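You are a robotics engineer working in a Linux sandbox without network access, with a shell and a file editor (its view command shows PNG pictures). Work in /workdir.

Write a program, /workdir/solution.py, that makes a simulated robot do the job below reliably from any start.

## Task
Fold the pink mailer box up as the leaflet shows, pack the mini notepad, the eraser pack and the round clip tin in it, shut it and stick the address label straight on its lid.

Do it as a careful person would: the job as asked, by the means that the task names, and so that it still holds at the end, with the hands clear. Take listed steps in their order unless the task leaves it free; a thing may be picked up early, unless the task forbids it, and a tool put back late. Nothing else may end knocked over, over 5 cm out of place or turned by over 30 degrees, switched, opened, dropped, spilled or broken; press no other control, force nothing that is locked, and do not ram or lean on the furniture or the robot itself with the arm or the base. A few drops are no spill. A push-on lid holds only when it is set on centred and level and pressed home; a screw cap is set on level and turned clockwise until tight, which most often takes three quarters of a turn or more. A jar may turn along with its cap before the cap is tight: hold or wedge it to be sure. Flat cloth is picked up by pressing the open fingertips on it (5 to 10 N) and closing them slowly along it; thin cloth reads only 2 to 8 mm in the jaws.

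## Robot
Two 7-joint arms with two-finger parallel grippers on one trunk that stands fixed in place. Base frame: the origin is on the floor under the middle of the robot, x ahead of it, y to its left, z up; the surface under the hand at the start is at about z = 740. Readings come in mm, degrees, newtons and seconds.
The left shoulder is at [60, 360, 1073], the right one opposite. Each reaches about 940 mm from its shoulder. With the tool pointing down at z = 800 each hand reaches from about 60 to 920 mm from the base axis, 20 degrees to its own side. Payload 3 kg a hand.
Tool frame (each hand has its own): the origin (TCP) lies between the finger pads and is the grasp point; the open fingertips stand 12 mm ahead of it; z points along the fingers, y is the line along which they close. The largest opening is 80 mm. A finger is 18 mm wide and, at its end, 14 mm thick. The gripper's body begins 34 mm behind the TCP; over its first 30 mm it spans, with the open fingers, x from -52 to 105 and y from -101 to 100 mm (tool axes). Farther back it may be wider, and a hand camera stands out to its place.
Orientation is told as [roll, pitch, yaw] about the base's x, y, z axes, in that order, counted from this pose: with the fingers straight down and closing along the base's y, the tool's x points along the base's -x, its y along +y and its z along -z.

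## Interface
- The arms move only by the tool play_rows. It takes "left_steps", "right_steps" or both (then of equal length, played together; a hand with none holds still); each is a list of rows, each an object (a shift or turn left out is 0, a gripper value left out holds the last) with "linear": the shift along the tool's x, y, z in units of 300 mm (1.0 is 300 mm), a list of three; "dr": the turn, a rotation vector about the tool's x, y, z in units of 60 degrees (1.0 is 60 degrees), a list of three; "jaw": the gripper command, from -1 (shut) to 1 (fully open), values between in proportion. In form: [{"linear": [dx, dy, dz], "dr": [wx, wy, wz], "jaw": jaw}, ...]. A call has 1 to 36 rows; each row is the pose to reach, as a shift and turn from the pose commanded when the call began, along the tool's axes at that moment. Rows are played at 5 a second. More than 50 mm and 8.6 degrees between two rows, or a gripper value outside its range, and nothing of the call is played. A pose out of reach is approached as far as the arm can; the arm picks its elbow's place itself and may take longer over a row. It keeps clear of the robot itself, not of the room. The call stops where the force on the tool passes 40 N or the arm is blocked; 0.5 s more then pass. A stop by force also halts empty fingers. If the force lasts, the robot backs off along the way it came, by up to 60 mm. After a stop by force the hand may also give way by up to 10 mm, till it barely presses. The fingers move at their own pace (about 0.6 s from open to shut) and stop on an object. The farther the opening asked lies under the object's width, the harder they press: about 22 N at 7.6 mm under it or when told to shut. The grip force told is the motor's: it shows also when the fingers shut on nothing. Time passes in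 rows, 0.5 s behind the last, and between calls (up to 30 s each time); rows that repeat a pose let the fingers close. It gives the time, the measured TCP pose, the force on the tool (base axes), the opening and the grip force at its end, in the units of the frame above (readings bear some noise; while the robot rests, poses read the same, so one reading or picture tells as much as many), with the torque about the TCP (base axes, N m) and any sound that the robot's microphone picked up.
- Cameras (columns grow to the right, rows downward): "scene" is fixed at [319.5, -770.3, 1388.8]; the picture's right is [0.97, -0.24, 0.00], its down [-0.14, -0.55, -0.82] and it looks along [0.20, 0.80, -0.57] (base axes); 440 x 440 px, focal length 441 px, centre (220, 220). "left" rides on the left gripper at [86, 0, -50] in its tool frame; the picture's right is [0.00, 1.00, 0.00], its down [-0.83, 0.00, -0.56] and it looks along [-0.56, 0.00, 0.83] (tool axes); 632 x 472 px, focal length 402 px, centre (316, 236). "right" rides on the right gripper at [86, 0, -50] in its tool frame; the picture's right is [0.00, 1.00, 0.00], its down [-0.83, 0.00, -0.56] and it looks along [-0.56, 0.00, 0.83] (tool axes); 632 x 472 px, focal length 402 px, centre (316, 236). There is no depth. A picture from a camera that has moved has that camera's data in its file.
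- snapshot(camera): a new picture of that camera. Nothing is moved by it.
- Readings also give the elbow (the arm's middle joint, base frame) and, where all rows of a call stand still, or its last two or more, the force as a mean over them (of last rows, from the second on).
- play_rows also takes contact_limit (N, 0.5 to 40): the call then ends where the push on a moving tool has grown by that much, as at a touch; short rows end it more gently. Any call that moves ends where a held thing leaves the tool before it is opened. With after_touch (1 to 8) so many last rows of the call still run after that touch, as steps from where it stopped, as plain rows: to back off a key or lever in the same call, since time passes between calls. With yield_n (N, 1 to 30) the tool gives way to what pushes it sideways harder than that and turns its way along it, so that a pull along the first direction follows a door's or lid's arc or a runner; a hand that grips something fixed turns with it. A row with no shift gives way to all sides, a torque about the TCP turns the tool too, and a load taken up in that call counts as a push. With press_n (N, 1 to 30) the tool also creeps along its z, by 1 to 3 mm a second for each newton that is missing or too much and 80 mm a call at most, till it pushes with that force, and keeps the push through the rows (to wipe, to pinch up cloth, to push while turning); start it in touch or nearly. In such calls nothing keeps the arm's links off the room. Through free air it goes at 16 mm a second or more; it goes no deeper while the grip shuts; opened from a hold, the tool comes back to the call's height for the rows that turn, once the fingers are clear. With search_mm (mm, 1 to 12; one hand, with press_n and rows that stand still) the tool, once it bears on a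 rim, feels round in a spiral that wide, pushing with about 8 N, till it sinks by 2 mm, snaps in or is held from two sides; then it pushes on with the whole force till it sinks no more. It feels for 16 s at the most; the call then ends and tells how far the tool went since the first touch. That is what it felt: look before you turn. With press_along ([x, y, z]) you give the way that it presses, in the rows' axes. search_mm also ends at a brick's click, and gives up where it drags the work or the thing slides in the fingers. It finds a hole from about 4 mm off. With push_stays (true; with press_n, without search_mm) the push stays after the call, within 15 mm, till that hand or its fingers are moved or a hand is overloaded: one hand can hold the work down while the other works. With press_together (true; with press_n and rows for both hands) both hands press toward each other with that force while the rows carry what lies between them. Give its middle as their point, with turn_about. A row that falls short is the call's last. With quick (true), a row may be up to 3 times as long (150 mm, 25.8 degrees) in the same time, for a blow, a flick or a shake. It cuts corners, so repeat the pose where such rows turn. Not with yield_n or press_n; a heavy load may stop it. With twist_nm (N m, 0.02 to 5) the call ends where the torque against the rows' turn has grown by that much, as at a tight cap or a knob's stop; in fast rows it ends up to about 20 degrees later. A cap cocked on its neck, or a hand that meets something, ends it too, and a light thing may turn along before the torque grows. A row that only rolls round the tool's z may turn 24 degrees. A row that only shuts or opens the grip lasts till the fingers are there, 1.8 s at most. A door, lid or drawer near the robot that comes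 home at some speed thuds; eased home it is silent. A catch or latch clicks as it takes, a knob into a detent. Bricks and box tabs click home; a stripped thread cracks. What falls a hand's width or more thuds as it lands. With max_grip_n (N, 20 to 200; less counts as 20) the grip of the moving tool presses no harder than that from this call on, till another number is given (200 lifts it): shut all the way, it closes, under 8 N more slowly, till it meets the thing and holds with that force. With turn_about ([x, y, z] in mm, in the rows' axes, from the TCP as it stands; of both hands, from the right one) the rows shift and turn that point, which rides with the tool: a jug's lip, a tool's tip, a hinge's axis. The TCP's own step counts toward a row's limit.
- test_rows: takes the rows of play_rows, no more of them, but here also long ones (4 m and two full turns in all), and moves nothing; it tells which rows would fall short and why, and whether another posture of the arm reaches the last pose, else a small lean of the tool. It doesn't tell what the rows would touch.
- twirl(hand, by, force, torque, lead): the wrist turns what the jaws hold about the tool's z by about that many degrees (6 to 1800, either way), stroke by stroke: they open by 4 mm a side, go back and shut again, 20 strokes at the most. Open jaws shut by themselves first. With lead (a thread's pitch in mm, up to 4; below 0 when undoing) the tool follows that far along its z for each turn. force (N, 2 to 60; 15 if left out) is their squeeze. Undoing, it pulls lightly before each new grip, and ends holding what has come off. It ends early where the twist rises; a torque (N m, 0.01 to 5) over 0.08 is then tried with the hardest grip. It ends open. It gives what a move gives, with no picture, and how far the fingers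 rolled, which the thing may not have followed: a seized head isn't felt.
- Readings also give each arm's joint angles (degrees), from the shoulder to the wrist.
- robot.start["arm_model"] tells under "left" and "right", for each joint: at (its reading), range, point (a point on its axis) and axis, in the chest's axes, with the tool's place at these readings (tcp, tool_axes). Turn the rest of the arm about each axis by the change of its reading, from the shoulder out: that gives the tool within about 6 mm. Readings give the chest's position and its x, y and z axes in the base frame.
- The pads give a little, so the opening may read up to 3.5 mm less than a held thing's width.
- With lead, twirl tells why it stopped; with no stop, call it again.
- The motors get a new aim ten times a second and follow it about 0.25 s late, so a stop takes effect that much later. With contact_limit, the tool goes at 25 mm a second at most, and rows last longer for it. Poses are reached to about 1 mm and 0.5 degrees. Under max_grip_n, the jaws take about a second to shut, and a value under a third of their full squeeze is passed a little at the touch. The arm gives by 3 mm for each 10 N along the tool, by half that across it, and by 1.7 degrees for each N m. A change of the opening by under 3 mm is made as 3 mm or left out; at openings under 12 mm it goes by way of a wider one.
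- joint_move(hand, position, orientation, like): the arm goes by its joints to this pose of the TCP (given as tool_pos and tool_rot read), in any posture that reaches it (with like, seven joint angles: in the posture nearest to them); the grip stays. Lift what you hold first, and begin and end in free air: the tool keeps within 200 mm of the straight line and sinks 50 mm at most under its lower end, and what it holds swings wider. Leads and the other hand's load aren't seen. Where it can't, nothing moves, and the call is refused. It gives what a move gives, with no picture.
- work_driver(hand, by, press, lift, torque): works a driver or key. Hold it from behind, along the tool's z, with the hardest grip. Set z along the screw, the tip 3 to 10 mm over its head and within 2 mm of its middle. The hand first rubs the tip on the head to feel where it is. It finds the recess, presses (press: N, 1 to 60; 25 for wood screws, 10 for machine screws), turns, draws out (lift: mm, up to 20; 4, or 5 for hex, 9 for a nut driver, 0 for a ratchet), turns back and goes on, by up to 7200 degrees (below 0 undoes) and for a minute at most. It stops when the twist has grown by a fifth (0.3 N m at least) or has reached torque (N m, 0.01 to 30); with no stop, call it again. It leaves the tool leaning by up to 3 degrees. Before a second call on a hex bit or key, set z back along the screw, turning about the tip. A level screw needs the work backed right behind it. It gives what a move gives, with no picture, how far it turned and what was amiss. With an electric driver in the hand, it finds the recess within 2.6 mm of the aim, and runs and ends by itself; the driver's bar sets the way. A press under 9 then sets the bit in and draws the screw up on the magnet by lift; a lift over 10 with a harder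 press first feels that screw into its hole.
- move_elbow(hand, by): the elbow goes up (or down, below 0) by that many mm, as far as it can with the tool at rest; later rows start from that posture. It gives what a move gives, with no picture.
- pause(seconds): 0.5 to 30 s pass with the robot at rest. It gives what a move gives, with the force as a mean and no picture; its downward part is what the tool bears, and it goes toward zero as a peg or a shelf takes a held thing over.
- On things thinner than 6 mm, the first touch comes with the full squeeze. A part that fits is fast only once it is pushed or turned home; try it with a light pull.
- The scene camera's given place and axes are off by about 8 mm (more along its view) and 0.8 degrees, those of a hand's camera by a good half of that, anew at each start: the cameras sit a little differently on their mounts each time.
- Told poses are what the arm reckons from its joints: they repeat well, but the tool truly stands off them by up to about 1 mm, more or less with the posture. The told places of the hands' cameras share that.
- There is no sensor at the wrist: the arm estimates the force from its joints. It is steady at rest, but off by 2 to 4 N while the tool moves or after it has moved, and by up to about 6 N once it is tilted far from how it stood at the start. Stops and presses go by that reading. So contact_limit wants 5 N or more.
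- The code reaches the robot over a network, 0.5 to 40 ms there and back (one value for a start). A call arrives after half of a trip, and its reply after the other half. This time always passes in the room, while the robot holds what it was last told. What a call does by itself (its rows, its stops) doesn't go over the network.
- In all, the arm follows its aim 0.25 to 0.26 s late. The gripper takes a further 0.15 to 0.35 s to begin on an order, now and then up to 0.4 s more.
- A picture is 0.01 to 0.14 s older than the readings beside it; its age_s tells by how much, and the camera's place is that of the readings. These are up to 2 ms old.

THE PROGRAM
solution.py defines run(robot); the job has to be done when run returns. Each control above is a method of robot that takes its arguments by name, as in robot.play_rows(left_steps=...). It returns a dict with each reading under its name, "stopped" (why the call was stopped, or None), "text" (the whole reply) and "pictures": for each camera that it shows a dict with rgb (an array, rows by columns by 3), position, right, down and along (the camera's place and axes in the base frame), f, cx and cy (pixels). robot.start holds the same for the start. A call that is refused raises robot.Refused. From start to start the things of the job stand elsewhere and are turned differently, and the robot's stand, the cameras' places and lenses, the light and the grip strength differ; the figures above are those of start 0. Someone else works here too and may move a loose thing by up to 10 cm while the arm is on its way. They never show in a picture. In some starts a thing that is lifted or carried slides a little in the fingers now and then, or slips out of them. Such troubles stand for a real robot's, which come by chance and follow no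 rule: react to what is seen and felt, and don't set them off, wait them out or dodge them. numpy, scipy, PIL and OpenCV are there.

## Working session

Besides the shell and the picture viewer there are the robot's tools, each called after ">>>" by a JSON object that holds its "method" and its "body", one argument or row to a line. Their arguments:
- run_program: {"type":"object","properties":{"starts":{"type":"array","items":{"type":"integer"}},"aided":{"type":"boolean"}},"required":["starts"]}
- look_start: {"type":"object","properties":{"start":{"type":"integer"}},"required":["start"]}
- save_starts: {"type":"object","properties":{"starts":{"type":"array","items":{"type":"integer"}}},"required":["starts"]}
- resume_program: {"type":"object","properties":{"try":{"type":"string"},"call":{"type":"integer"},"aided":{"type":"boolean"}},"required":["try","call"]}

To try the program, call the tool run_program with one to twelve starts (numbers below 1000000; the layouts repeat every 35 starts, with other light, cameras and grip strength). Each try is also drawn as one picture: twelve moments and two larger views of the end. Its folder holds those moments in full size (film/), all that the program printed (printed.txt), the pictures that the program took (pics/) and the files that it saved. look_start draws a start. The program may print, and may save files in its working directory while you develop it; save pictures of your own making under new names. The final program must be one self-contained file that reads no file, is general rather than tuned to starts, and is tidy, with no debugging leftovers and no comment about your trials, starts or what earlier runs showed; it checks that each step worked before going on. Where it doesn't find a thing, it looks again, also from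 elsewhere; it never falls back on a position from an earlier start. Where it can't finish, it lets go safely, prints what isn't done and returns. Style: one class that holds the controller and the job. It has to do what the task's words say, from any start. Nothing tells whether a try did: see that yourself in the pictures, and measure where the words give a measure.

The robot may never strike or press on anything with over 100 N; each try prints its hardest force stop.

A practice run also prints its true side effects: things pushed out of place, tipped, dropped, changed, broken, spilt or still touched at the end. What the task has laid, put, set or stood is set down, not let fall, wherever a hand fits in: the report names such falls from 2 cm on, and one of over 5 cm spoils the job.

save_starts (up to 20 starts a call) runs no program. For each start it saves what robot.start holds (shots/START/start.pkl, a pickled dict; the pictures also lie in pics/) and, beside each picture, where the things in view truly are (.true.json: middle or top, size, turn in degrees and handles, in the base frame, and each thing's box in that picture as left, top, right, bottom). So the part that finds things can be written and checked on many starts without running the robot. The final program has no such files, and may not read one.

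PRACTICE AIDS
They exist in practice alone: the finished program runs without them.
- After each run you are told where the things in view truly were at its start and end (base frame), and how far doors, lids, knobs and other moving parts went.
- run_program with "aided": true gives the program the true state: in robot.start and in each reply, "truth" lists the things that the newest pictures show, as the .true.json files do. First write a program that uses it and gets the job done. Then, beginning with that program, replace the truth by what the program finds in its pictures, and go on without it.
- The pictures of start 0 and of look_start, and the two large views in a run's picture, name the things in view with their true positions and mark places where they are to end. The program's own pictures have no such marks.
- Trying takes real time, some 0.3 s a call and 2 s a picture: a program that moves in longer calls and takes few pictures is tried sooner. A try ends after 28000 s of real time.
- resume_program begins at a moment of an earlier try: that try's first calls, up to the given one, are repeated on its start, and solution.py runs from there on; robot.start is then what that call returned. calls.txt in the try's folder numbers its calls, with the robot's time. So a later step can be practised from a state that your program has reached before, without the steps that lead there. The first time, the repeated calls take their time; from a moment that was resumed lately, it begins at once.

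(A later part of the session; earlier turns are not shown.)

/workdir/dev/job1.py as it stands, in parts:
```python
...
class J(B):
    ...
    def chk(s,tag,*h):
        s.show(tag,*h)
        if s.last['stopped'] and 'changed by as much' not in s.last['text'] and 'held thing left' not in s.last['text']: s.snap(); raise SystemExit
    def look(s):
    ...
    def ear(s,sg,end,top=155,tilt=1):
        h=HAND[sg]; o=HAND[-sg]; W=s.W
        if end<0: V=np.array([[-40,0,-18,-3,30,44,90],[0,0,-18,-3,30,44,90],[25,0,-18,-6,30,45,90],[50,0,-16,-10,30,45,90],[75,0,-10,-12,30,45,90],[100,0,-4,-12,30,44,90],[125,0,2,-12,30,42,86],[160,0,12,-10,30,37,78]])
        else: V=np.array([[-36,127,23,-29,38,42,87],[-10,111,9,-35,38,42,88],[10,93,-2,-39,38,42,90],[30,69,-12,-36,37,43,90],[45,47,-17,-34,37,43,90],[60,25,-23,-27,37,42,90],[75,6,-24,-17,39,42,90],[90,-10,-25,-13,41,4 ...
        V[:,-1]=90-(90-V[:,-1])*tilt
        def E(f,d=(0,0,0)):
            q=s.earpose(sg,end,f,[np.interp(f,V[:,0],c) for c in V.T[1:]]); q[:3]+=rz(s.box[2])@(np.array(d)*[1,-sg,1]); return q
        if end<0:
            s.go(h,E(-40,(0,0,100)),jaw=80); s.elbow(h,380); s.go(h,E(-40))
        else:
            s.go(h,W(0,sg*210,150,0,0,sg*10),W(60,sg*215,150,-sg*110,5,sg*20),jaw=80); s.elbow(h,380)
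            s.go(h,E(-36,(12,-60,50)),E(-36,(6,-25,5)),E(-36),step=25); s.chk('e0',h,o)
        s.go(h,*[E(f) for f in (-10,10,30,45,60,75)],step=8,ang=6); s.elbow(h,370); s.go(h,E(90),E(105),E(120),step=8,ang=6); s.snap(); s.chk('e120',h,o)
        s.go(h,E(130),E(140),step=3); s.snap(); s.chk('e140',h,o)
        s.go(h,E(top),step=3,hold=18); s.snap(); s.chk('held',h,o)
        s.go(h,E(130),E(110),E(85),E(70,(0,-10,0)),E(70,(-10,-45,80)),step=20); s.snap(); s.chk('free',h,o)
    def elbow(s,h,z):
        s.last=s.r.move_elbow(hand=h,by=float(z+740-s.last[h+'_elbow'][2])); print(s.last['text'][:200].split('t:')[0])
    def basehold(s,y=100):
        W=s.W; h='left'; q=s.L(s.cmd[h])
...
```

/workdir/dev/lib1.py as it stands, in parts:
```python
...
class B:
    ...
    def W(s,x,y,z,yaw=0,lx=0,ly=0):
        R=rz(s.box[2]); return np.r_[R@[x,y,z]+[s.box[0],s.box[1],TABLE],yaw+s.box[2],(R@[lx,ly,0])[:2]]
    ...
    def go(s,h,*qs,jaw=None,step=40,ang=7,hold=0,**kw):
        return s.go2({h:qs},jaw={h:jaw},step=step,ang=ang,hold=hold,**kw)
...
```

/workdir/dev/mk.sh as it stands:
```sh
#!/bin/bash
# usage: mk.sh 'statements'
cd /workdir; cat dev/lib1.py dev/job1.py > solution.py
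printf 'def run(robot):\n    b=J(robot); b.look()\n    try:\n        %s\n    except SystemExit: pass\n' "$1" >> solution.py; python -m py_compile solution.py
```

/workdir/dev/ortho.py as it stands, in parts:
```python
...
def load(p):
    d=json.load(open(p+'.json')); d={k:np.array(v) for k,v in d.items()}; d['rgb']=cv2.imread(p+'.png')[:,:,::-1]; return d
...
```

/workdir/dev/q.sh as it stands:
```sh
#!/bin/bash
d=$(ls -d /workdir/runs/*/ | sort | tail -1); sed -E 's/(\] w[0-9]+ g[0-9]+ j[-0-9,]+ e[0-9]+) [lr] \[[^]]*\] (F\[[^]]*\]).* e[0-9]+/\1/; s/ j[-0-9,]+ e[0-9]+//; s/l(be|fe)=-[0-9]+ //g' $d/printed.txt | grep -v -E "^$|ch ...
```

>>> {"method": "resume_program", "body": {
  "try": "058_start0",
  "call": 204,
  "aided": true
}}

```text
start 0: the program ran to its end; ended at 444 s after 99 calls; force stops 0; side effects: order box left front ear is still touched; picture: runs/059_start0/film.png
truly, at the start (base frame, mm): pink mailer box middle [461.0, -8.0, 741.0], turned -100.0 degrees; mini notepad middle [459.0, 330.0, 748.0], turned -101.0 degrees; pink mailer box inside top [464.0, -9.0, 743.0], turned -100.0 degrees; eraser pack middle [623.0, 186.0, 748.0], turned -102.0 degrees; round clip tin middle [407.0, 236.0, 748.0], turned 23.0 degrees; address label middle [624.0, -355.0, 815.0], turned -104.0 degrees; pink mailer box right lid wing middle [619.0, -146.0, 741.0], turned to 0.0 degrees (shut 90.0, open 0.0); pink mailer box right back ear middle [528.0, -137.0, 741.0], turned to 0.0 degrees (shut 90.0, open 0.0); pink mailer box lid middle [638.0, -40.0, 741.0], turned to -0.0 degrees (shut 90.0, open 0.0); pink mailer box right outer wall middle [438.0, -134.0, 741.0], turned to -0.0 degrees (shut 90.0, open 0.0); pink mailer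 box back wall middle [550.0, -24.0, 741.0], turned to -0.0 degrees (shut 90.0, open 0.0); pink mailer box right wall top middle [431.0, -171.0, 741.0], turned to 0.0 degrees (shut 90.0, open 0.0); label feeder middle [666.0, -365.0, 777.0], turned -104.0 degrees; pink mailer box right inner wall middle [424.0, -208.0, 741.0], turned to 0.0 degrees (shut 90.0, open 0.0); pink mailer box tuck flap middle [722.0, -56.0, 741.0], turned to -0.0 degrees (shut 90.0, open 0.0); pink mailer box right front ear middle [352.0, -105.0, 741.0], turned to -0.0 degrees (shut 90.0, open 0.0)
truly, at the end (base frame, mm): pink mailer box middle [441.0, -46.0, 742.0], turned -96.0 degrees; pink mailer box inside top [445.0, -46.0, 743.0], turned -96.0 degrees; eraser pack middle [623.0, 186.0, 748.0], turned -102.0 degrees; address label middle [624.0, -355.0, 815.0], turned -104.0 degrees; pink mailer box left wall top middle [459.0, 119.0, 742.0], turned to 0.3 degrees (shut 90.0, open 0.0); pink mailer box left inner wall middle [463.0, 156.0, 742.0], turned to 0.3 degrees (shut 90.0, open 0.0); pink mailer box left outer wall middle [455.0, 81.0, 742.0], turned to 0.2 degrees (shut 90.0, open 0.0); pink mailer box left front ear middle [417.0, 61.0, 774.0], turned to 56.8 degrees (shut 90.0, open 0.0); pink mailer box left back ear middle [519.0, 60.0, 774.0], turned to -19.7 degrees (shut 90.0, open 0.0); pink mailer box right wall top middle [431.0, -136.0, 811.0], turned to 87.8 degrees (shut 90.0, open 0.0); pink mailer box right lid wing middle [485.0, -159.0, 865.0], turned to 0.1 degrees (shut 90.0, open 0.0); pink mailer box right front ear middle [401.0, -132.0, 774.0], turned to 89.5 degrees (shut 90.0, open 0.0); pink mailer box right outer wall middle [431.0, -139.0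, 776.0], turned to 89.6 degrees (shut 90.0, open 0.0); pink mailer box right inner wall middle [432.0, -132.0, 777.0], turned to 91.6 degrees (shut 90.0, open 0.0); pink mailer box left lid wing middle [508.0, 55.0, 865.0], turned to -0.5 degrees (shut 90.0, open 0.0); pink mailer box front wall middle [385.0, -40.0, 776.0], turned to 91.1 degrees (shut 90.0, open 0.0)
truly, parts that move: pink mailer box right lid wing turns from 90 (shut) to 0 (open) degrees: 0 at the start, 0 to 0.1 on the way, 0.1 at the end; pink mailer box right back ear turns from 90 (shut) to 0 (open) degrees: 0 at the start, 0 to 0 on the way, 0 at the end; pink mailer box lid turns from 90 (shut) to 0 (open) degrees: -0 at the start, -0 to 4.1 on the way, 4.1 at the end; pink mailer box right outer wall turns from 90 (shut) to 0 (open) degrees: -0 at the start, -0 to 90.5 on the way, 89.6 at the end; pink mailer box back wall turns from 90 (shut) to 0 (open) degrees: -0 at the start, -0 to 88.4 on the way, 88.4 at the end; pink mailer box right wall top turns from 90 (shut) to 0 (open) degrees: 0 at the start, 0 to 89.1 on the way, 87.8 at the end; pink mailer box right inner wall turns from 90 (shut) to 0 (open) degrees: 0 at the start, 0 to 132.6 on the way, 91.6 at the end; pink mailer box tuck flap turns from 90 (shut) to 0 (open) degrees: -0 at the start, -0 to 1 on the way, 1 at the end
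he arm can: row 3 (row 3: joint 6, 7 at its end (1 is at the shoulder); short by 4.0 mm and 1.0 degrees)
434.0 j7 l [-26.1 150 14.6 -2.2 -8.2 6.6] F[0.7 6.5 12.9] w8 g0 j-98,-34,117 e524 bw=88 fw=90 lbe=-20 lfe=54 ld=4 rfe=90 riw=92 row=90 rwt=88 box[443 -34 742],-8,0
   | left hand out of reach, approached as far as the arm can: row 2 (row 2: joint 6, 7 at its end (1 is at the shoulder); short by 4.0 mm and 1.0 degrees)
   | left hand out of reach, approached as far as the arm can: row 2 (row 2: joint 6, 7 at its end (1 is at the shoulder); short by 4.0 mm and 1.0 degrees)
   | left hand out of reach, approached as far as the arm can: row 3 (row 3: joint 6, 7 at its end (1 is at the shoulder); short by 4.0 mm and 1.0 degrees)
437.5 j6 l [-26.5 144 14.6 -2.2 -8.4 6.9] F[1.5 7.0 13.7] w6 g0 j-98,-34,117 e524 bw=88 fw=90 lbe=-20 lfe=55 ld=4 rfe=90 riw=92 row=90 rwt=88 box[442 -38 742],-7,0
   | left hand out of reach, approached as far as the arm can: row 3 (row 3: joint 6, 7 at its end (1 is at the shoulder); short by 4.0 mm and 1.0 degrees)
438.7 j6 l [-26.3 142 14.1 -2.3 -8.3 7.1] F[0.8 6.5 16.6] w6 g0 j-97,-35,117 e522 bw=88 fw=91 lbe=-20 lfe=56 ld=4 rfe=90 riw=92 row=90 rwt=88 box[442 -40 742],-7,0
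   | left hand out of reach, approached as far as the arm can: row 3 (row 3: joint 6, 7 at its end (1 is at the shoulder); short by 4.0 mm and 1.0 degrees)
439.9 j6 l [-25.9 140 13.4 -2.3 -8.4 7.5] F[0.8 8.7 18.0] w6 g0 j-96,-35,116 e522 bw=88 fw=91 lbe=-20 lfe=56 ld=4 rfe=90 riw=92 row=90 rwt=88 box[442 -41 742],-7,0
   | left hand out of reach, approached as far as the arm can: row 2 (row 2: joint 6, 7 at its end (1 is at the shoulder); short by 5.0 mm and 1.0 degrees)
   | left hand out of reach, approached as far as the arm can: row 1 (row 1: joint 6, 7 at its end (1 is at the shoulder); short by 27.0 mm and 6.0 degrees)
442.1 open l [-26.3 137 13.1 -2.4 -8.6 7.8] F[0.9 6.6 19.9] w24 g0 j-95,-35,116 e522 bw=88 fw=91 lbe=-20 lfe=56 ld=4 rfe=90 riw=92 row=90 rwt=88 box[441 -44 742],-7,0
   | left hand out of reach, approached as far as the arm can: row 1 (row 1: joint 6, 7 at its end (1 is at the shoulder); short by 20.0 mm and 4.0 degrees)
   | left hand out of reach, approached as far as the arm can: row 1 (row 1: joint 6, 7 at its end (1 is at the shoulder); short by 31.0 mm and 3.0 degrees)
444.1 up l [-27.0 135 14.0 -2.2 -8.7 7.2] F[1.4 4.9 15.8] w40 g0 j-96,-35,117 e523 bw=88 fw=91 lbe=-20 lfe=57 ld=4 rfe=90 riw=92 row=90 rwt=88 box[441 -46 742],-6,0
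```

```bash
cd /workdir; dev/q.sh 1 24 150
```

```text
349.9 ridge r [-11.5 -117 25.2 0 -0.5 -1.5] F[-6.4 3.4 24.0] w79 g0 bw=88 fw=88 rfe=90 riw=92 row=90 rwt=88 box[445 -11.0 742],-11,0
   | left hand out of reach, approached as far as the arm can: row 2 (row 2: joint 6, 7 at its end (1 is at the shoulder); short by 4.0 mm and 1.0 deg
359.1 e120 l [-13.5 148 19.6 -0.3 -7.5 12.4] F[-1.2 1.0 -0.9] w80 g0 fw=90 lfe=90 rfe=90 riw=92 row=90 rwt=89 box[445 -11.0 742],-11,0
   | left hand out of reach, approached as far as the arm can: row 2 (row 2: joint 6, 7 at its end (1 is at the shoulder); short by 4.0 mm and 2.0 deg
360.1 e140 l [-15.4 145 18.6 -0 -7.4 12.5] F[-0 2.1 -0.6] w80 g0 fw=90 lfe=96 rfe=90 riw=92 row=90 rwt=89 box[445 -11.0 742],-11,0
   | left hand out of reach, approached as far as the arm can: row 2 (row 2: joint 6, 7 at its end (1 is at the shoulder); short by 4.0 mm and 2.0 deg
361.0 held l [-17.7 144 17.0 -0 -6.8 12.5] F[0.6 2.1 0] w79 g0 fw=90 lfe=99 rfe=90 riw=92 row=90 rwt=89 box[445 -11.0 742],-11,0
   | left hand out of reach, approached as far as the arm can: row 1 (row 1: joint 6, 7 at its end (1 is at the shoulder); short by 13.0 mm and 5.0 de
361.8 free l [-17.7 144 17.1 -0 -6.8 12.6] F[0.4 1.8 -0] w80 g0 fw=90 lfe=99 rfe=90 riw=92 row=90 rwt=89 box[445 -11.0 742],-11,0
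   | left hand out of reach, approached as far as the arm can: row 1 (row 1: joint 6, 7 at its end (1 is at the shoulder); short by 29.0 mm and 2.0 de
   | left hand out of reach, approached as far as the arm can: row 3 (row 3: joint 6, 7 at its end (1 is at the shoulder); short by 10.0 mm and 6.0 de
364.5 e0 l [-6.4 149 28.2 -11.6 -5.0 14.2] F[-0.4 0 -1.3] w80 g0 lfe=85 rfe=90 riw=92 row=90 rwt=89 box[445 -11.0 742],-11,0
   | left hand out of reach, approached as far as the arm can: row 3 (row 3: joint 3, 6 at its end (1 is at the shoulder); short by 6.0 mm and 4.0 deg
370.6 e120 l [8.0 123 37 6.9 -19.9 3.6] F[0 -0 -0] w80 g0 lfe=52 rfe=90 riw=92 row=90 rwt=89 box[446 -11.0 742],-11,0
372.7 e140 l [26.0 115 38 -0.8 -24.4 2.4] F[0.3 -1.8 -1.1] w80 g0 lfe=52 rfe=90 riw=92 row=90 rwt=89 box[446 -11.0 742],-11,0
377.7 held l [35 111 39 -4.4 -27.4 2.0] F[-1.1 1.9 -2.0] w80 g0 lfe=52 rfe=90 riw=92 row=90 rwt=89 box[446 -11.0 742],-11,0
   | left hand out of reach, approached as far as the arm can: row 11 (row 11: joint 3, 6 at its end (1 is at the shoulder); short by 4.0 mm and 3.0 d
380.5 free l [35 164 31 -10.3 -23.4 19.1] F[-0.7 1.0 -1.1] w80 g0 lfe=52 rfe=90 riw=91 row=90 rwt=89 box[446 -11.0 742],-11,0
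   | left hand out of reach, approached as far as the arm can: row 4 (row 4: joint 6, 7 at its end (1 is at the shoulder); short by 17.0 mm and 4.0 de
382.0 down l [9.4 235 74 -4.5 -10.9 8.3] F[-1.1 0 -0] w62 g0 bw=88 fw=90 rfe=90 riw=91 row=90 rwt=89 box[446 -11.0 742],-11,0
   | left hand out of reach, approached as far as the arm can: row 35 (row 35: joint 6, 7 at its end (1 is at the shoulder); short by 3.0 mm and 2.0 d
   | left hand out of reach, approached as far as the arm can: row 1 (row 1: joint 6, 7 at its end (1 is at the shoulder); short by 4.0 mm and 3.0 deg
   | left hand out of reach, approached as far as the arm can: row 3 (row 3: joint 6, 7 at its end (1 is at the shoulder); short by 4.0 mm and 2.0 deg
399.5 edge l [-12.8 281 7.5 -1.5 -5.0 1.2] F[0.4 0.8 -0.6] w62 g0 bw=88 fw=90 ld=4 rfe=90 riw=91 row=90 rwt=89 box[446 -11.0 742],-11,0
```

```bash
cd /workdir; cat dev/arm.py; python - <<'E'
import pickle,numpy as np
np.set_printoptions(precision=0,suppress=True,linewidth=200)
L=pickle.load(open('runs/059_start0/log.pkl','rb'))
for r in L[2:9]: print(r['t'],np.array(r['left_joint angles']),np.array(r['left_elbow']),np.array(r['left_tool_pos']),np.array(r['left_tool_rot']),'| R',np.array(r['right_joint angles']))
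s=pickle.load(open('shots/0/start.pkl','rb'))
for j in s['arm_model']['left']['joints'] if 'joints' in s['arm_model']['left'] else s['arm_model']['left']: print(j)
E
```

```text
import numpy as np, pickle
from scipy.spatial.transform import Rotation as Rot
AM=pickle.load(open('/workdir/shots/0/start.pkl','rb'))['arm_model']
CH=np.array([0,0,1073.])
def rodr(a,t):
    K=np.array([[0,-a[2],a[1]],[a[2],0,-a[0]],[-a[1],a[0],0]]); return np.eye(3)+np.sin(t)*K+(1-np.cos(t))*K@K
def fk(h,q):
    m=AM[h]; R=np.eye(3); t=np.zeros(3); P=[];A=[]
    for i in range(7):
        p=np.array(m['point'][i]); a=np.array(m['axis'][i]); a/=np.linalg.norm(a)
        P.append(R@p+t+CH); A.append(R@a)
        Q=rodr(a,np.radians(q[i]-m['at'][i])); t=t+R@(p-Q@p); R=R@Q
    return R@m['tcp']+t+CH, R@np.array(m['tool_axes']).T, np.array(P), np.array(A)
def jac(p,P,A): return np.vstack([np.cross(A,p-P).T/300,A.T])
def ik(h,p,R,q,rest=None,it=30,gain=.0):
    q=np.array(q,float); lo,hi=np.array(AM[h]['range']).T
    for k in range(it):
        p0,Ra,P,A=fk(h,q); e=np.r_[(p-p0)/300,Rot.from_matrix(R@Ra.T).as_rotvec()]
        J=jac(p0,P,A); Ji=J.T@np.linalg.inv(J@J.T+1e-4*np.eye(6)); d=Ji@e
        if rest is not None: d+=gain*(np.eye(7)-Ji@J)@np.radians(rest-q)
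        d*=min(1,.3/max(abs(d).max(),1e-9)); q=np.clip(q+np.degrees(d),lo,hi)
        if abs(d).max()<1e-4: break
    return q,np.linalg.norm(e[:3])*300,np.degrees(np.linalg.norm(e[3:]))
349.9 [-64.  31.  79. 148. -58.  36.  52.] [ 209.  481. 1337.] [458. 191. 866.] [  0.  -4. -12.] | R [-57. -79. 106. 143.  98.  72. -10.]
351.4 [-95.  11. 112. 164. -75.   9.  78.] [ 133.  398. 1389.] [380. 168. 878.] [ -3. -18. -10.] | R [-57. -79. 106. 143.  98.  72. -10.]
353.7 [-98. -37. 124. 160. -50. -33.  75.] [ 160.  147. 1299.] [380. 168. 778.] [ -3. -18. -10.] | R [-58. -79. 106. 143.  98.  72. -10.]
357.2 [-136.  -36.  147.  134.  -94.  -29.  106.] [ 263.  222. 1289.] [454. 150. 771.] [-12. -10. -10.] | R [-58. -79. 106. 143.  98.  72.  -9.]
359.1 [-133.  -39.  145.  127. -103.  -33.  118.] [ 266.  206. 1274.] [459. 139. 771.] [-12.  -8. -10.] | R [-58. -79. 106. 143.  98.  72.  -9.]
360.1 [-133.  -39.  146.  127. -102.  -33.  118.] [ 266.  205. 1274.] [456. 137. 770.] [-12.  -7. -10.] | R [-58. -79. 106. 143.  98.  72. -10.]
361.0 [-132.  -40.  145.  127. -103.  -33.  118.] [ 266.  203. 1272.] [454. 136. 769.] [-13.  -7. -10.] | R [-58. -79. 106. 143.  98.  72. -10.]
at
range
point
axis
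slides
tcp
tool_axes
```

```bash
cd /workdir; python - <<'E'
import pickle,numpy as np
np.set_printoptions(precision=0,suppress=True,linewidth=200)
s=pickle.load(open('shots/0/start.pkl','rb')); m=s['arm_model']['left']
print(np.array(m['range']).T, np.array(s['arm_model']['right']['range']).T); print(np.array(m['point'])); print(m['tcp'])
s=open('dev/job1.py').read()
s=s.replace("s.go(h,E(-40,(0,0,100)),jaw=80); s.elbow(h,380); s.go(h,E(-40))","s.elbow(h,380); s.go(h,E(-40,(0,0,100)),jaw=80); s.elbow(h,380); s.go(h,E(-40))")
s=s.replace("            s.go(h,W(0,sg*210,150,0,0,sg*10),","            s.elbow(h,380); s.go(h,W(0,sg*210,150,0,0,sg*10),")
s=s.replace("        s.last=s.r.move_elbow(hand=h,by=float(z+740-s.last[h+'_elbow'][2])); print(s.last['text'][:200].split('t:')[0])","        by=float(z+740-s.last[h+'_elbow'][2])\n        if by<-25: s.last=s.r.move_elbow(hand=h,by=by)")
s=s.replace("if s.last['stopped'] and 'changed by","if 'out of reach' in s.last['text'] or s.last['stopped'] and 'changed by")
open('dev/job1.py','w').write(s)
E
dev/mk.sh "b.ridgehold(-1); b.ear(1,-1,150,.25); b.ear(1,1,150,.25); b.side(1)"
```

```text
[[-164.  -99. -164.    6. -164.  -33. -209.]
 [ 164.   99.  164.  174.  164.  179.  119.]] [[-164.  -99. -164.    6. -164.  -33. -209.]
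 [ 164.   99.  164.  174.  164.  179.  119.]]
[[ 60. 360.   0.]
 [ 60. 360.   0.]
 [ 50. 360. 316.]
 [132. 356. 318.]
 [507. 337. 204.]
 [507. 337. 204.]
 [595. 332.  97.]]
[595.3, 332.4, -2.7]
```

>>> {"method": "resume_program", "body": {
  "try": "058_start0",
  "call": 204,
  "aided": true
}}

```text
start 0: the program ran to its end; ended at 362 s after 14 calls; force stops 0; side effects: order box left front ear is still touched; order box right roll is still touched; picture: runs/060_start0/film.png
truly, at the start (base frame, mm): pink mailer box middle [461.0, -8.0, 741.0], turned -100.0 degrees; mini notepad middle [459.0, 330.0, 748.0], turned -101.0 degrees; pink mailer box inside top [464.0, -9.0, 743.0], turned -100.0 degrees; eraser pack middle [623.0, 186.0, 748.0], turned -102.0 degrees; round clip tin middle [407.0, 236.0, 748.0], turned 23.0 degrees; address label middle [624.0, -355.0, 815.0], turned -104.0 degrees; pink mailer box right lid wing middle [619.0, -146.0, 741.0], turned to 0.0 degrees (shut 90.0, open 0.0); pink mailer box right back ear middle [528.0, -137.0, 741.0], turned to 0.0 degrees (shut 90.0, open 0.0); pink mailer box lid middle [638.0, -40.0, 741.0], turned to -0.0 degrees (shut 90.0, open 0.0); pink mailer box right outer wall middle [438.0, -134.0, 741.0], turned to -0.0 degrees (shut 90.0, open 0.0); pink mailer box back wall middle [550.0, -24.0, 741.0], turned to -0.0 degrees (shut 90.0, open 0.0); pink mailer box right wall top middle [431.0, -171.0, 741.0], turned to 0.0 degrees (shut 90.0, open 0.0); label feeder middle [666.0, -365.0, 777.0], turned -104.0 degrees; pink mailer box right inner wall middle [424.0, -208.0, 741.0], turned to 0.0 degrees (shut 90.0, open 0.0); pink mailer box tuck flap middle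 [722.0, -56.0, 741.0], turned to -0.0 degrees (shut 90.0, open 0.0); pink mailer box right front ear middle [352.0, -105.0, 741.0], turned to -0.0 degrees (shut 90.0, open 0.0)
truly, at the end (base frame, mm): pink mailer box middle [445.0, -11.0, 742.0], turned -101.0 degrees; mini notepad middle [459.0, 330.0, 748.0], turned -101.0 degrees; eraser pack middle [623.0, 186.0, 748.0], turned -102.0 degrees; round clip tin middle [396.0, 239.0, 748.0], turned 25.0 degrees; address label middle [624.0, -355.0, 815.0], turned -104.0 degrees; pink mailer box right outer wall middle [427.0, -102.0, 776.0], turned to 90.3 degrees (shut 90.0, open 0.0); pink mailer box right front ear middle [398.0, -93.0, 774.0], turned to 89.9 degrees (shut 90.0, open 0.0); pink mailer box left wall top middle [477.0, 152.0, 743.0], turned to 0.4 degrees (shut 90.0, open 0.0); pink mailer box left outer wall middle [470.0, 115.0, 743.0], turned to 0.2 degrees (shut 90.0, open 0.0); pink mailer box left inner wall middle [484.0, 188.0, 744.0], turned to 0.3 degrees (shut 90.0, open 0.0); pink mailer box left front ear middle [432.0, 83.0, 776.0], turned to 91.1 degrees (shut 90.0, open 0.0); pink mailer box left back ear middle [532.0, 88.0, 775.0], turned to -19.8 degrees (shut 90.0, open 0.0); pink mailer box right lid wing middle [480.0, -128.0, 865.0], turned to 0.1 degrees (shut 90.0, open 0.0); pink mailer box front wall middle [390.0, 0.0, 776.0], turned to 90.3 degrees (shut 90.0, open 0.0); pink mailer box left lid wing middle [521.0, 83.0, 866.0], turned to 0.1 degrees (shut 90.0, open 0.0); pink mailer box back wall middle [502.0, -22.0, 777.0], turned to 88.1 degrees (shut 90.0, open 0.0)
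truly, parts that move: pink mailer box right lid wing turns from 90 (shut) to 0 (open) degrees: 0 at the start, 0 to 0.1 on the way, 0.1 at the end; pink mailer box right back ear turns from 90 (shut) to 0 (open) degrees: 0 at the start, 0 to 0 on the way, 0 at the end; pink mailer box lid turns from 90 (shut) to 0 (open) degrees: -0 at the start, -0 to 4.1 on the way, 4.1 at the end; pink mailer box right outer wall turns from 90 (shut) to 0 (open) degrees: -0 at the start, -0 to 90.3 on the way, 90.3 at the end; pink mailer box back wall turns from 90 (shut) to 0 (open) degrees: -0 at the start, -0 to 88.1 on the way, 88.1 at the end; pink mailer box right wall top turns from 90 (shut) to 0 (open) degrees: 0 at the start, 0 to 88.7 on the way, 88.7 at the end; pink mailer box right inner wall turns from 90 (shut) to 0 (open) degrees: 0 at the start, 0 to 99.6 on the way, 91.7 at the end; pink mailer box tuck flap turns from 90 (shut) to 0 (open) degrees: -0 at the start, -0 to 1 on the way, 1 at the end
349.9 ridge r [-11.3 -116 25.2 0 -0.5 -1.6] F[-3.6 3.5 25.3] w79 g0 j98,72,-10 e371 bw=88 fw=88 lfe=-18 rfe=90 riw=92 row=90 rwt=88 box[445 -11.0 742],-11,0
   | left hand out of reach, approached as far as the arm can: row 2 (row 2: joint 6, 7 at its end (1 is at the shoulder); short by 4.0 mm and 1.0 degrees)
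362.0 e120 l [-13.2 147 20.0 -0 -7.5 12.1] F[-2.4 2.2 -1.3] w80 g0 j-103,-33,119 e534 r [-11.0 -117 25.2 0 -0.5 -1.5] F[-3.4 2.1 24.0] w79 g0 j98,72,-9 e371 fw=90 lbe=-20 lfe=91 rfe=90 riw=92 row=90 rwt=89 box[445 -11.0 742],-11,0
```

```bash
cd /workdir; dev/q.sh 1 22 150 | sed -E 's/rfe=.* box/box/'
```

```text
349.9 ridge r [-11.3 -116 25.2 0 -0.5 -1.6] F[-3.6 3.5 25.3] w79 g0 bw=88 fw=88 box[445 -11.0 742],-11,0
   | left hand out of reach, approached as far as the arm can: row 2 (row 2: joint 6, 7 at its end (1 is at the shoulder); short by 4.0 mm and 1.0 deg
362.0 e120 l [-13.2 147 20.0 -0 -7.5 12.1] F[-2.4 2.2 -1.3] w80 g0 fw=90 lfe=91 box[445 -11.0 742],-11,0
```

```bash
cd /workdir; tail -14 runs/060_start0/calls.txt; python - <<'E'
import pickle,numpy as np
np.set_printoptions(precision=0,suppress=True,linewidth=200)
L=pickle.load(open('runs/060_start0/log.pkl','rb'))
for r in L[2:9]: print(r['t'],np.array(r['left_joint angles']),np.array(r['left_elbow']),np.array(r['left_tool_pos']),np.array(r['left_tool_rot']))
E
```

```text
205 345.7 s snapshot
206 347.1 s play_rows
207 348.0 s play_rows
208 349.9 s play_rows
209 349.9 s snapshot
210 351.8 s move_elbow
211 354.4 s play_rows
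212 355.3 s move_elbow
213 356.6 s play_rows
214 360.1 s play_rows
215 361.1 s move_elbow
216 362.0 s play_rows
217 362.0 s snapshot
218 362.1 s snapshot
349.9 [-64.  31.  79. 148. -58.  36.  52.] [ 209.  481. 1337.] [458. 191. 866.] [  0.  -4. -12.]
354.4 [-95.  11. 112. 163. -76.   9.  79.] [ 133.  396. 1389.] [380. 168. 878.] [ -3. -18. -10.]
356.6 [-98. -36. 124. 160. -50. -32.  74.] [ 161.  149. 1301.] [380. 167. 778.] [ -3. -18. -11.]
360.1 [-136.  -36.  148.  134.  -94.  -29.  106.] [ 263.  223. 1289.] [453. 149. 771.] [-12. -10. -10.]
362.0 [-132.  -39.  145.  127. -103.  -33.  119.] [ 266.  205. 1274.] [459. 138. 772.] [-12.  -8. -10.]
```

```bash
cd /workdir; python - <<'E'
import pickle,numpy as np,glob
np.set_printoptions(precision=0,suppress=True,linewidth=200)
import os
for d in sorted(glob.glob('runs/0[2-5][0-9]_start0')):
    if os.path.exists(d+'/log.pkl'):
        L=pickle.load(open(d+'/log.pkl','rb')); print(d[5:8],'%.0f-%.0f'%(L[0]['t'],L[-1]['t']),end='; ')
print()
for d,st in(('029',8),('042',3),('048',4)):
    L=pickle.load(open('runs/%s_start0/log.pkl'%d,'rb'))
    for r in L[::st]: print(d,r['t'],np.array(r['right_joint angles']),'%.0f'%(r['right_elbow'][2]-740),np.array(r['right_tool_pos']),np.array(r['right_tool_rot']),np.array(r['left_joint angles']))
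E
```

```text
020 119-196; 023 6-15; 024 7-50; 025 27-52; 026 11-54; 027 11-57; 028 119-191; 029 156-204; 030 207-213; 031 206-216; 032 206-217; 033 206-233; 034 205-255; 035 258-278; 036 258-282; 037 258-285; 038 258-303; 039 293-311; 040 198-212; 041 178-203; 042 178-311; 043 267-314; 044 268-328; 045 296-330; 046 223-254; 047 250-250; 048 245-336; 049 304-348; 050 304-316; 051 304-348; 052 304-340; 053 328-330; 054 328-345; 055 298-328; 056 324-360; 057 324-353; 058 325-346; 059 347-444; 
029 156.0 [  2.  47.  30.  77. -24.  62.  46.] 495 [737. -74. 912.] [  0.   0. -11.] [ 21.   8.  20. 134.  -0.  43.  31.]
029 173.5 [-16. -12.  62. 150.  35.  30.  28.] 650 [388. -42. 940.] [ 12.  -0. -11.] [   3.   26.   19.  142.   44.   14. -125.]
029 203.7 [-36. -18. 101. 155.  54.  13.  28.] 628 [322. -12. 880.] [ 12. -10. -13.] [   3.   26.   19.  142.   44.   14. -124.]
042 178.0 [-12.  37.  43. 126.  -5.  37.  43.] 548 [468. -43. 799.] [ 10.  22. -10.] [   3.   26.   19.  142.   44.   14. -125.]
042 189.9 [-21.   8.  50. 120.   2.  47.  39.] 638 [ 571.  -74. 1030.] [ 11.  -0. -12.] [   3.   26.   19.  142.   44.   14. -125.]
042 200.2 [-85. -32. 140. 138.  85.  14.  -8.] 566 [412. -33. 793.] [ 12. -10. -13.] [   3.   26.   19.  142.   44.   14. -124.]
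042 212.4 [-44. -15. 108. 155.  53.   9.  27.] 632 [326. -15. 874.] [ 13. -10. -13.] [ 17.   1.   6. 148.  -0.  31.  11.]
042 221.5 [-44. -15. 108. 155.  53.   9.  27.] 632 [326. -15. 874.] [ 13. -10. -13.] [-28.  49.  54. 133. -74.  39.  71.]
042 228.2 [-37. -80. 116. 161. 122.  56. -12.] 352 [ 356. -180.  774.] [  7. -17. -13.] [-28.  49.  54. 133. -74.  39.  71.]
042 236.0 [-53. -80. 108. 149. 113.  71. -14.] 364 [ 401. -119.  772.] [ 12.  -4. -12.] [-28.  49.  54. 133. -74.  39.  72.]
042 246.6 [ -91.  -81.  102.  126.  109.   96. -147.] 367 [ 545. -137.  793.] [ -5. -29. 111.] [-28.  49.  54. 133. -74.  39.  72.]
042 256.5 [-65. -45. 122. 147.  79.  21.  20.] 524 [ 407. -123.  791.] [  3. -16. -32.] [-28.  49.  54. 133. -74.  39.  72.]
042 267.2 [-78. -48. 116. 158.  93.  42. -35.] 515 [ 370. -292.  761.] [ -1.   0. -12.] [-28.  49.  54. 133. -74.  39.  71.]
042 273.1 [-79. -49. 118. 157.  94.  42. -34.] 510 [ 371. -284.  754.] [ -1.  -0. -12.] [-28.  49.  54. 133. -74.  39.  71.]
042 282.8 [-79. -46. 116. 158.  93.  41. -36.] 526 [ 370. -291.  764.] [  0.   0. -12.] [-28.  49.  54. 133. -73.  39.  71.]
042 292.9 [-64. -40. 108. 145.  86.  43. -13.] 558 [413. -90. 829.] [ 13.   0. -12.] [-28.  49.  54. 133. -73.  39.  71.]
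042 298.4 [-66. -47. 112. 140.  77.  46.  -2.] 525 [416. -78. 808.] [  4.   0. -12.] [-64.  27.  78. 150. -61.  30.  55.]
042 303.6 [-68. -51. 116. 138.  77.  46.  -0.] 504 [414. -83. 782.] [  0.   0. -12.] [-64.  27.  78. 150. -61.  30.  55.]
042 308.3 [-68. -50. 116. 140.  77.  46.  -2.] 507 [411. -94. 782.] [  0.   0. -12.] [-64.  27.  78. 150. -61.  30.  55.]
048 245.3 [ -76.  -66.   85.  147.   87.   88. -143.] 466 [ 461. -236.  902.] [ -2. -20. 100.] [-28.  49.  54. 133. -74.  39.  72.]
048 262.4 [-56. -71. 114. 144. 106.  38. -13.] 403 [ 447. -128.  793.] [  2. -24. -11.] [-28.  49.  54. 133. -74.  39.  72.]
048 277.8 [-69. -65.  83. 129.  80.  92.  -6.] 475 [482. -71. 967.] [ 15.  10. -10.] [-28.  49.  54. 133. -74.  39.  71.]
048 287.5 [-64. -82. 110. 158. 105.  75. -31.] 349 [ 377. -293.  761.] [ -1.   0. -11.] [-28.  49.  54. 133. -74.  39.  71.]
048 295.0 [-64. -82. 112. 156. 105.  73. -30.] 349 [ 380. -282.  754.] [ -1.   0. -11.] [-28.  49.  54. 133. -74.  39.  71.]
048 309.9 [-57. -72.  98. 152. 106.  77. -22.] 417 [ 408. -138.  828.] [ 18.   0. -11.] [-28.  49.  54. 133. -74.  39.  71.]
048 318.2 [-57. -78. 102. 140.  96.  74.  -6.] 384 [419. -79. 804.] [  5.   0. -11.] [-64.  31.  79. 148. -58.  37.  52.]
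048 324.9 [-57. -80. 104. 138.  94.  73.  -4.] 366 [418. -88. 782.] [  0.   0. -11.] [-64.  31.  79. 148. -58.  37.  52.]
048 331.6 [-57. -81. 104. 139.  94.  73.  -4.] 364 [417. -93. 782.] [  0.  -0. -11.] [-64.  31.  79. 148. -58.  37.  52.]
```

```bash
cd /workdir; ls; ls dev; cat dev/mk.sh; cat dev/lib1.py
```

```text
__pycache__
dev
pics
runs
shots
solution.py
start0
view
arm.py
chk2.py
chkear.py
cl.py
geo.py
job1.py
lay.py
lib0.py
lib1.py
maps.py
mk.sh
mont.py
optear.py
optear2.py
optear3.py
ortho.py
ov.py
p.sh
q.sh
sheet.py
t1.py
tr.py
#!/bin/bash
# usage: mk.sh 'statements'
cd /workdir; cat dev/lib1.py dev/job1.py > solution.py
printf 'def run(robot):\n    b=J(robot); b.look()\n    try:\n        %s\n    except SystemExit: pass\n' "$1" >> solution.py; python -m py_compile solution.py
import numpy as np, cv2, json, time, pickle
from scipy.spatial.transform import Rotation as Rot
np.set_printoptions(precision=1,suppress=True,linewidth=200)
R0=np.diag([-1.,1,-1]); TABLE=740.
def rz(a): return Rot.from_euler('z',a,degrees=True).as_matrix()
def rpy(r,p,y): return Rot.from_euler('xyz',[r,p,y],degrees=True).as_matrix()@R0
def mat(q):
    R=Rot.from_rotvec([-q[5],q[4],0],degrees=True).as_matrix()@rz(q[3])@R0
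    return np.array(q[:3])-12*R[:,2],R
def vec(p,R,near):
    up=-R[:,2]; a=np.degrees(np.arccos(np.clip(up[2],-1,1))); d=up[:2]/max(np.linalg.norm(up[:2]),1e-9)*a
    M=Rot.from_rotvec([-d[1],d[0],0],degrees=True).as_matrix().T@R@R0
    y=np.degrees(np.arctan2(M[1,0],M[0,0])); y=near+(y-near+180)%360-180
    return np.r_[p+12*R[:,2],y,d]
fm=lambda v:'['+' '.join('%.0f'%x if abs(x)>30 or abs(x)<.25 else '%.1f'%x for x in v)+']'
class B:
    def __init__(s,robot):
        s.r=robot; s.last=robot.start; s.cmd={}
        for h in('left','right'):
            s.cmd[h]=s.meas(h)
        s.box=np.zeros(3); s.t0=time.time()
    def meas(s,h):
        j=s.last[h+'_joint angles']; p=np.array(s.last[h+'_tool_pos'],float)
        az=np.degrees(np.arctan2(p[1]-(360 if h=='left' else -360),p[0]-60))
        return vec(p,rpy(*s.last[h+'_tool_rot']),s.cmd[h][3] if h in s.cmd else az-j[6])
    def sync(s,h): s.cmd[h]=s.meas(h)
    def W(s,x,y,z,yaw=0,lx=0,ly=0):
        R=rz(s.box[2]); return np.r_[R@[x,y,z]+[s.box[0],s.box[1],TABLE],yaw+s.box[2],(R@[lx,ly,0])[:2]]
    def L(s,q):
        R=rz(-s.box[2]); return np.r_[R@(q[:3]-[s.box[0],s.box[1],TABLE]),q[3]-s.box[2],(R@[q[4],q[5],0])[:2]]
    def F(s,h): return rz(-s.box[2])@s.last[h+'_wrist_force']
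    def go(s,h,*qs,jaw=None,step=40,ang=7,hold=0,**kw):
        return s.go2({h:qs},jaw={h:jaw},step=step,ang=ang,hold=hold,**kw)
    def go2(s,paths,jaw={},step=40,ang=7,hold=0,**kw):
        s.log=getattr(s,'log',[])
        P={}
        for h,qs in paths.items():
            P[h]=[]; a=s.cmd[h]
            for q in qs:
                q=np.array(q,float)
                if len(q)==6: q=np.r_[q,np.nan if jaw.get(h) is None else jaw[h]]
                a=np.r_[a[:6],q[6]]; da=abs(q[3]-a[3])+np.linalg.norm(q[4:6]-a[4:6])
                n=max(1,int(np.ceil(max((np.linalg.norm(q[:3]-a[:3])+da*.21)/step,da/ang))))
                P[h]+=[a+(q-a)*k/n for k in range(1,n+1)]; a=q
        n=max(len(v) for v in P.values())+hold
        for h in P: P[h]+=[P[h][-1]]*(n-len(P[h]))
        for i in range(0,n,36):
            args={}
            for h in P:
                p0,Ra=mat(s.cmd[h]); rows=[]
                for q in P[h][i:i+36]:
                    p,R=mat(q)
                    row=dict(linear=(Ra.T@(p-p0)/300).tolist(),dr=(Rot.from_matrix(Ra.T@R).as_rotvec(degrees=True)/60).tolist())
                    if q[6]==q[6]: row['jaw']=float(np.clip(q[6]/40-1,-1,1))
                    rows.append(row)
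                args[h+'_steps']=rows
            s.last=s.r.play_rows(**args,**kw)
            for h in P: s.cmd[h]=P[h][i:i+36][-1][:6]
            s.log.append({k:v for k,v in s.last.items() if k!='pictures'}); pickle.dump(s.log,open('log.pkl','wb'))
            for l in s.last['text'].split('\n'):
                if not l.startswith(('t:','left_','right_','chest','stops so','left joints','right joints')): print('   |',l[:200])
            if s.last['stopped'] or 'out of reach' in s.last['text']:
                for h in P: s.sync(h)
                break
        return s.last
    def show(s,tag,*hs):
        print('%.1f'%s.last['t'],tag,*[f"{h[0]} {fm(s.L(s.meas(h)))} F{fm(s.F(h))} w{s.last[h+'_width']:.0f} g{s.last[h+'_grasp_force']:.0f} j{s.last[h+'_joint angles'][4]:.0f},{s.last[h+'_joint angles'][5]:.0f},{s.last[h+'_joint angles'][6]:.0f} e{s.last[h+'_elbow'][2]-740:.0f}" for h in hs],s.angles())
    def snap(s,c='scene'):
        r=s.r.snapshot(camera=c); s.last=dict(s.last); s.last['truth']=r.get('truth'); return r
    def truth(s): return {t['name']:t for t in (s.last.get('truth') or [])}
    def angles(s):
        T=s.truth(); o=[]
        for n,t in sorted(T.items()):
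            if 'now' in t and abs(t['now'])>1.5: o.append(''.join(w[0] for w in n.split()[3:])+('d' if n.endswith('lid') else '')+'=%.0f'%t['now'])
        if 'pink mailer box' in T:
            t=T['pink mailer box']; o.append(f"box{fm(t['centre'])},{t['yaw']+90:.0f},{t['tilt']}")
        return ' '.join(o)
    def truebox(s):
        T=s.truth(); t=T['pink mailer box']; s.box=np.array([t['centre'][0],t['centre'][1],(t['yaw']+90+180)%360-180])
sin=lambda a:np.sin(np.radians(a)); cos=lambda a:np.cos(np.radians(a))
def _test(s,paths,show=True):
    args={}
    n=max(len(v) for v in paths.values())
    for h,qs in paths.items():
        p0,Ra=mat(s.cmd[h]); rows=[]
        for q in list(qs)+[qs[-1]]*(n-len(qs)):
            p,R=mat(q); rows.append(dict(linear=(Ra.T@(p-p0)/300).tolist(),dr=(Rot.from_matrix(Ra.T@R).as_rotvec(degrees=True)/60).tolist()))
        args[h+'_steps']=rows
    try: r=s.r.test_rows(**args)
    except Exception as e: return 'REF '+str(e)[:200]
    return r['text']
B.test=_test
def _along(s,h,d): return (mat(s.cmd[h])[1].T@rz(s.box[2])@np.array(d,float)).tolist()
B.along=_along
def _hold(s,h,q,n=22):
    s.go(h,q,step=5); s.go(h,q,hold=6,press_n=n,push_stays=True,press_along=s.along(h,[0,0,-1])); s.sync(h)
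B.hold=_hold
```

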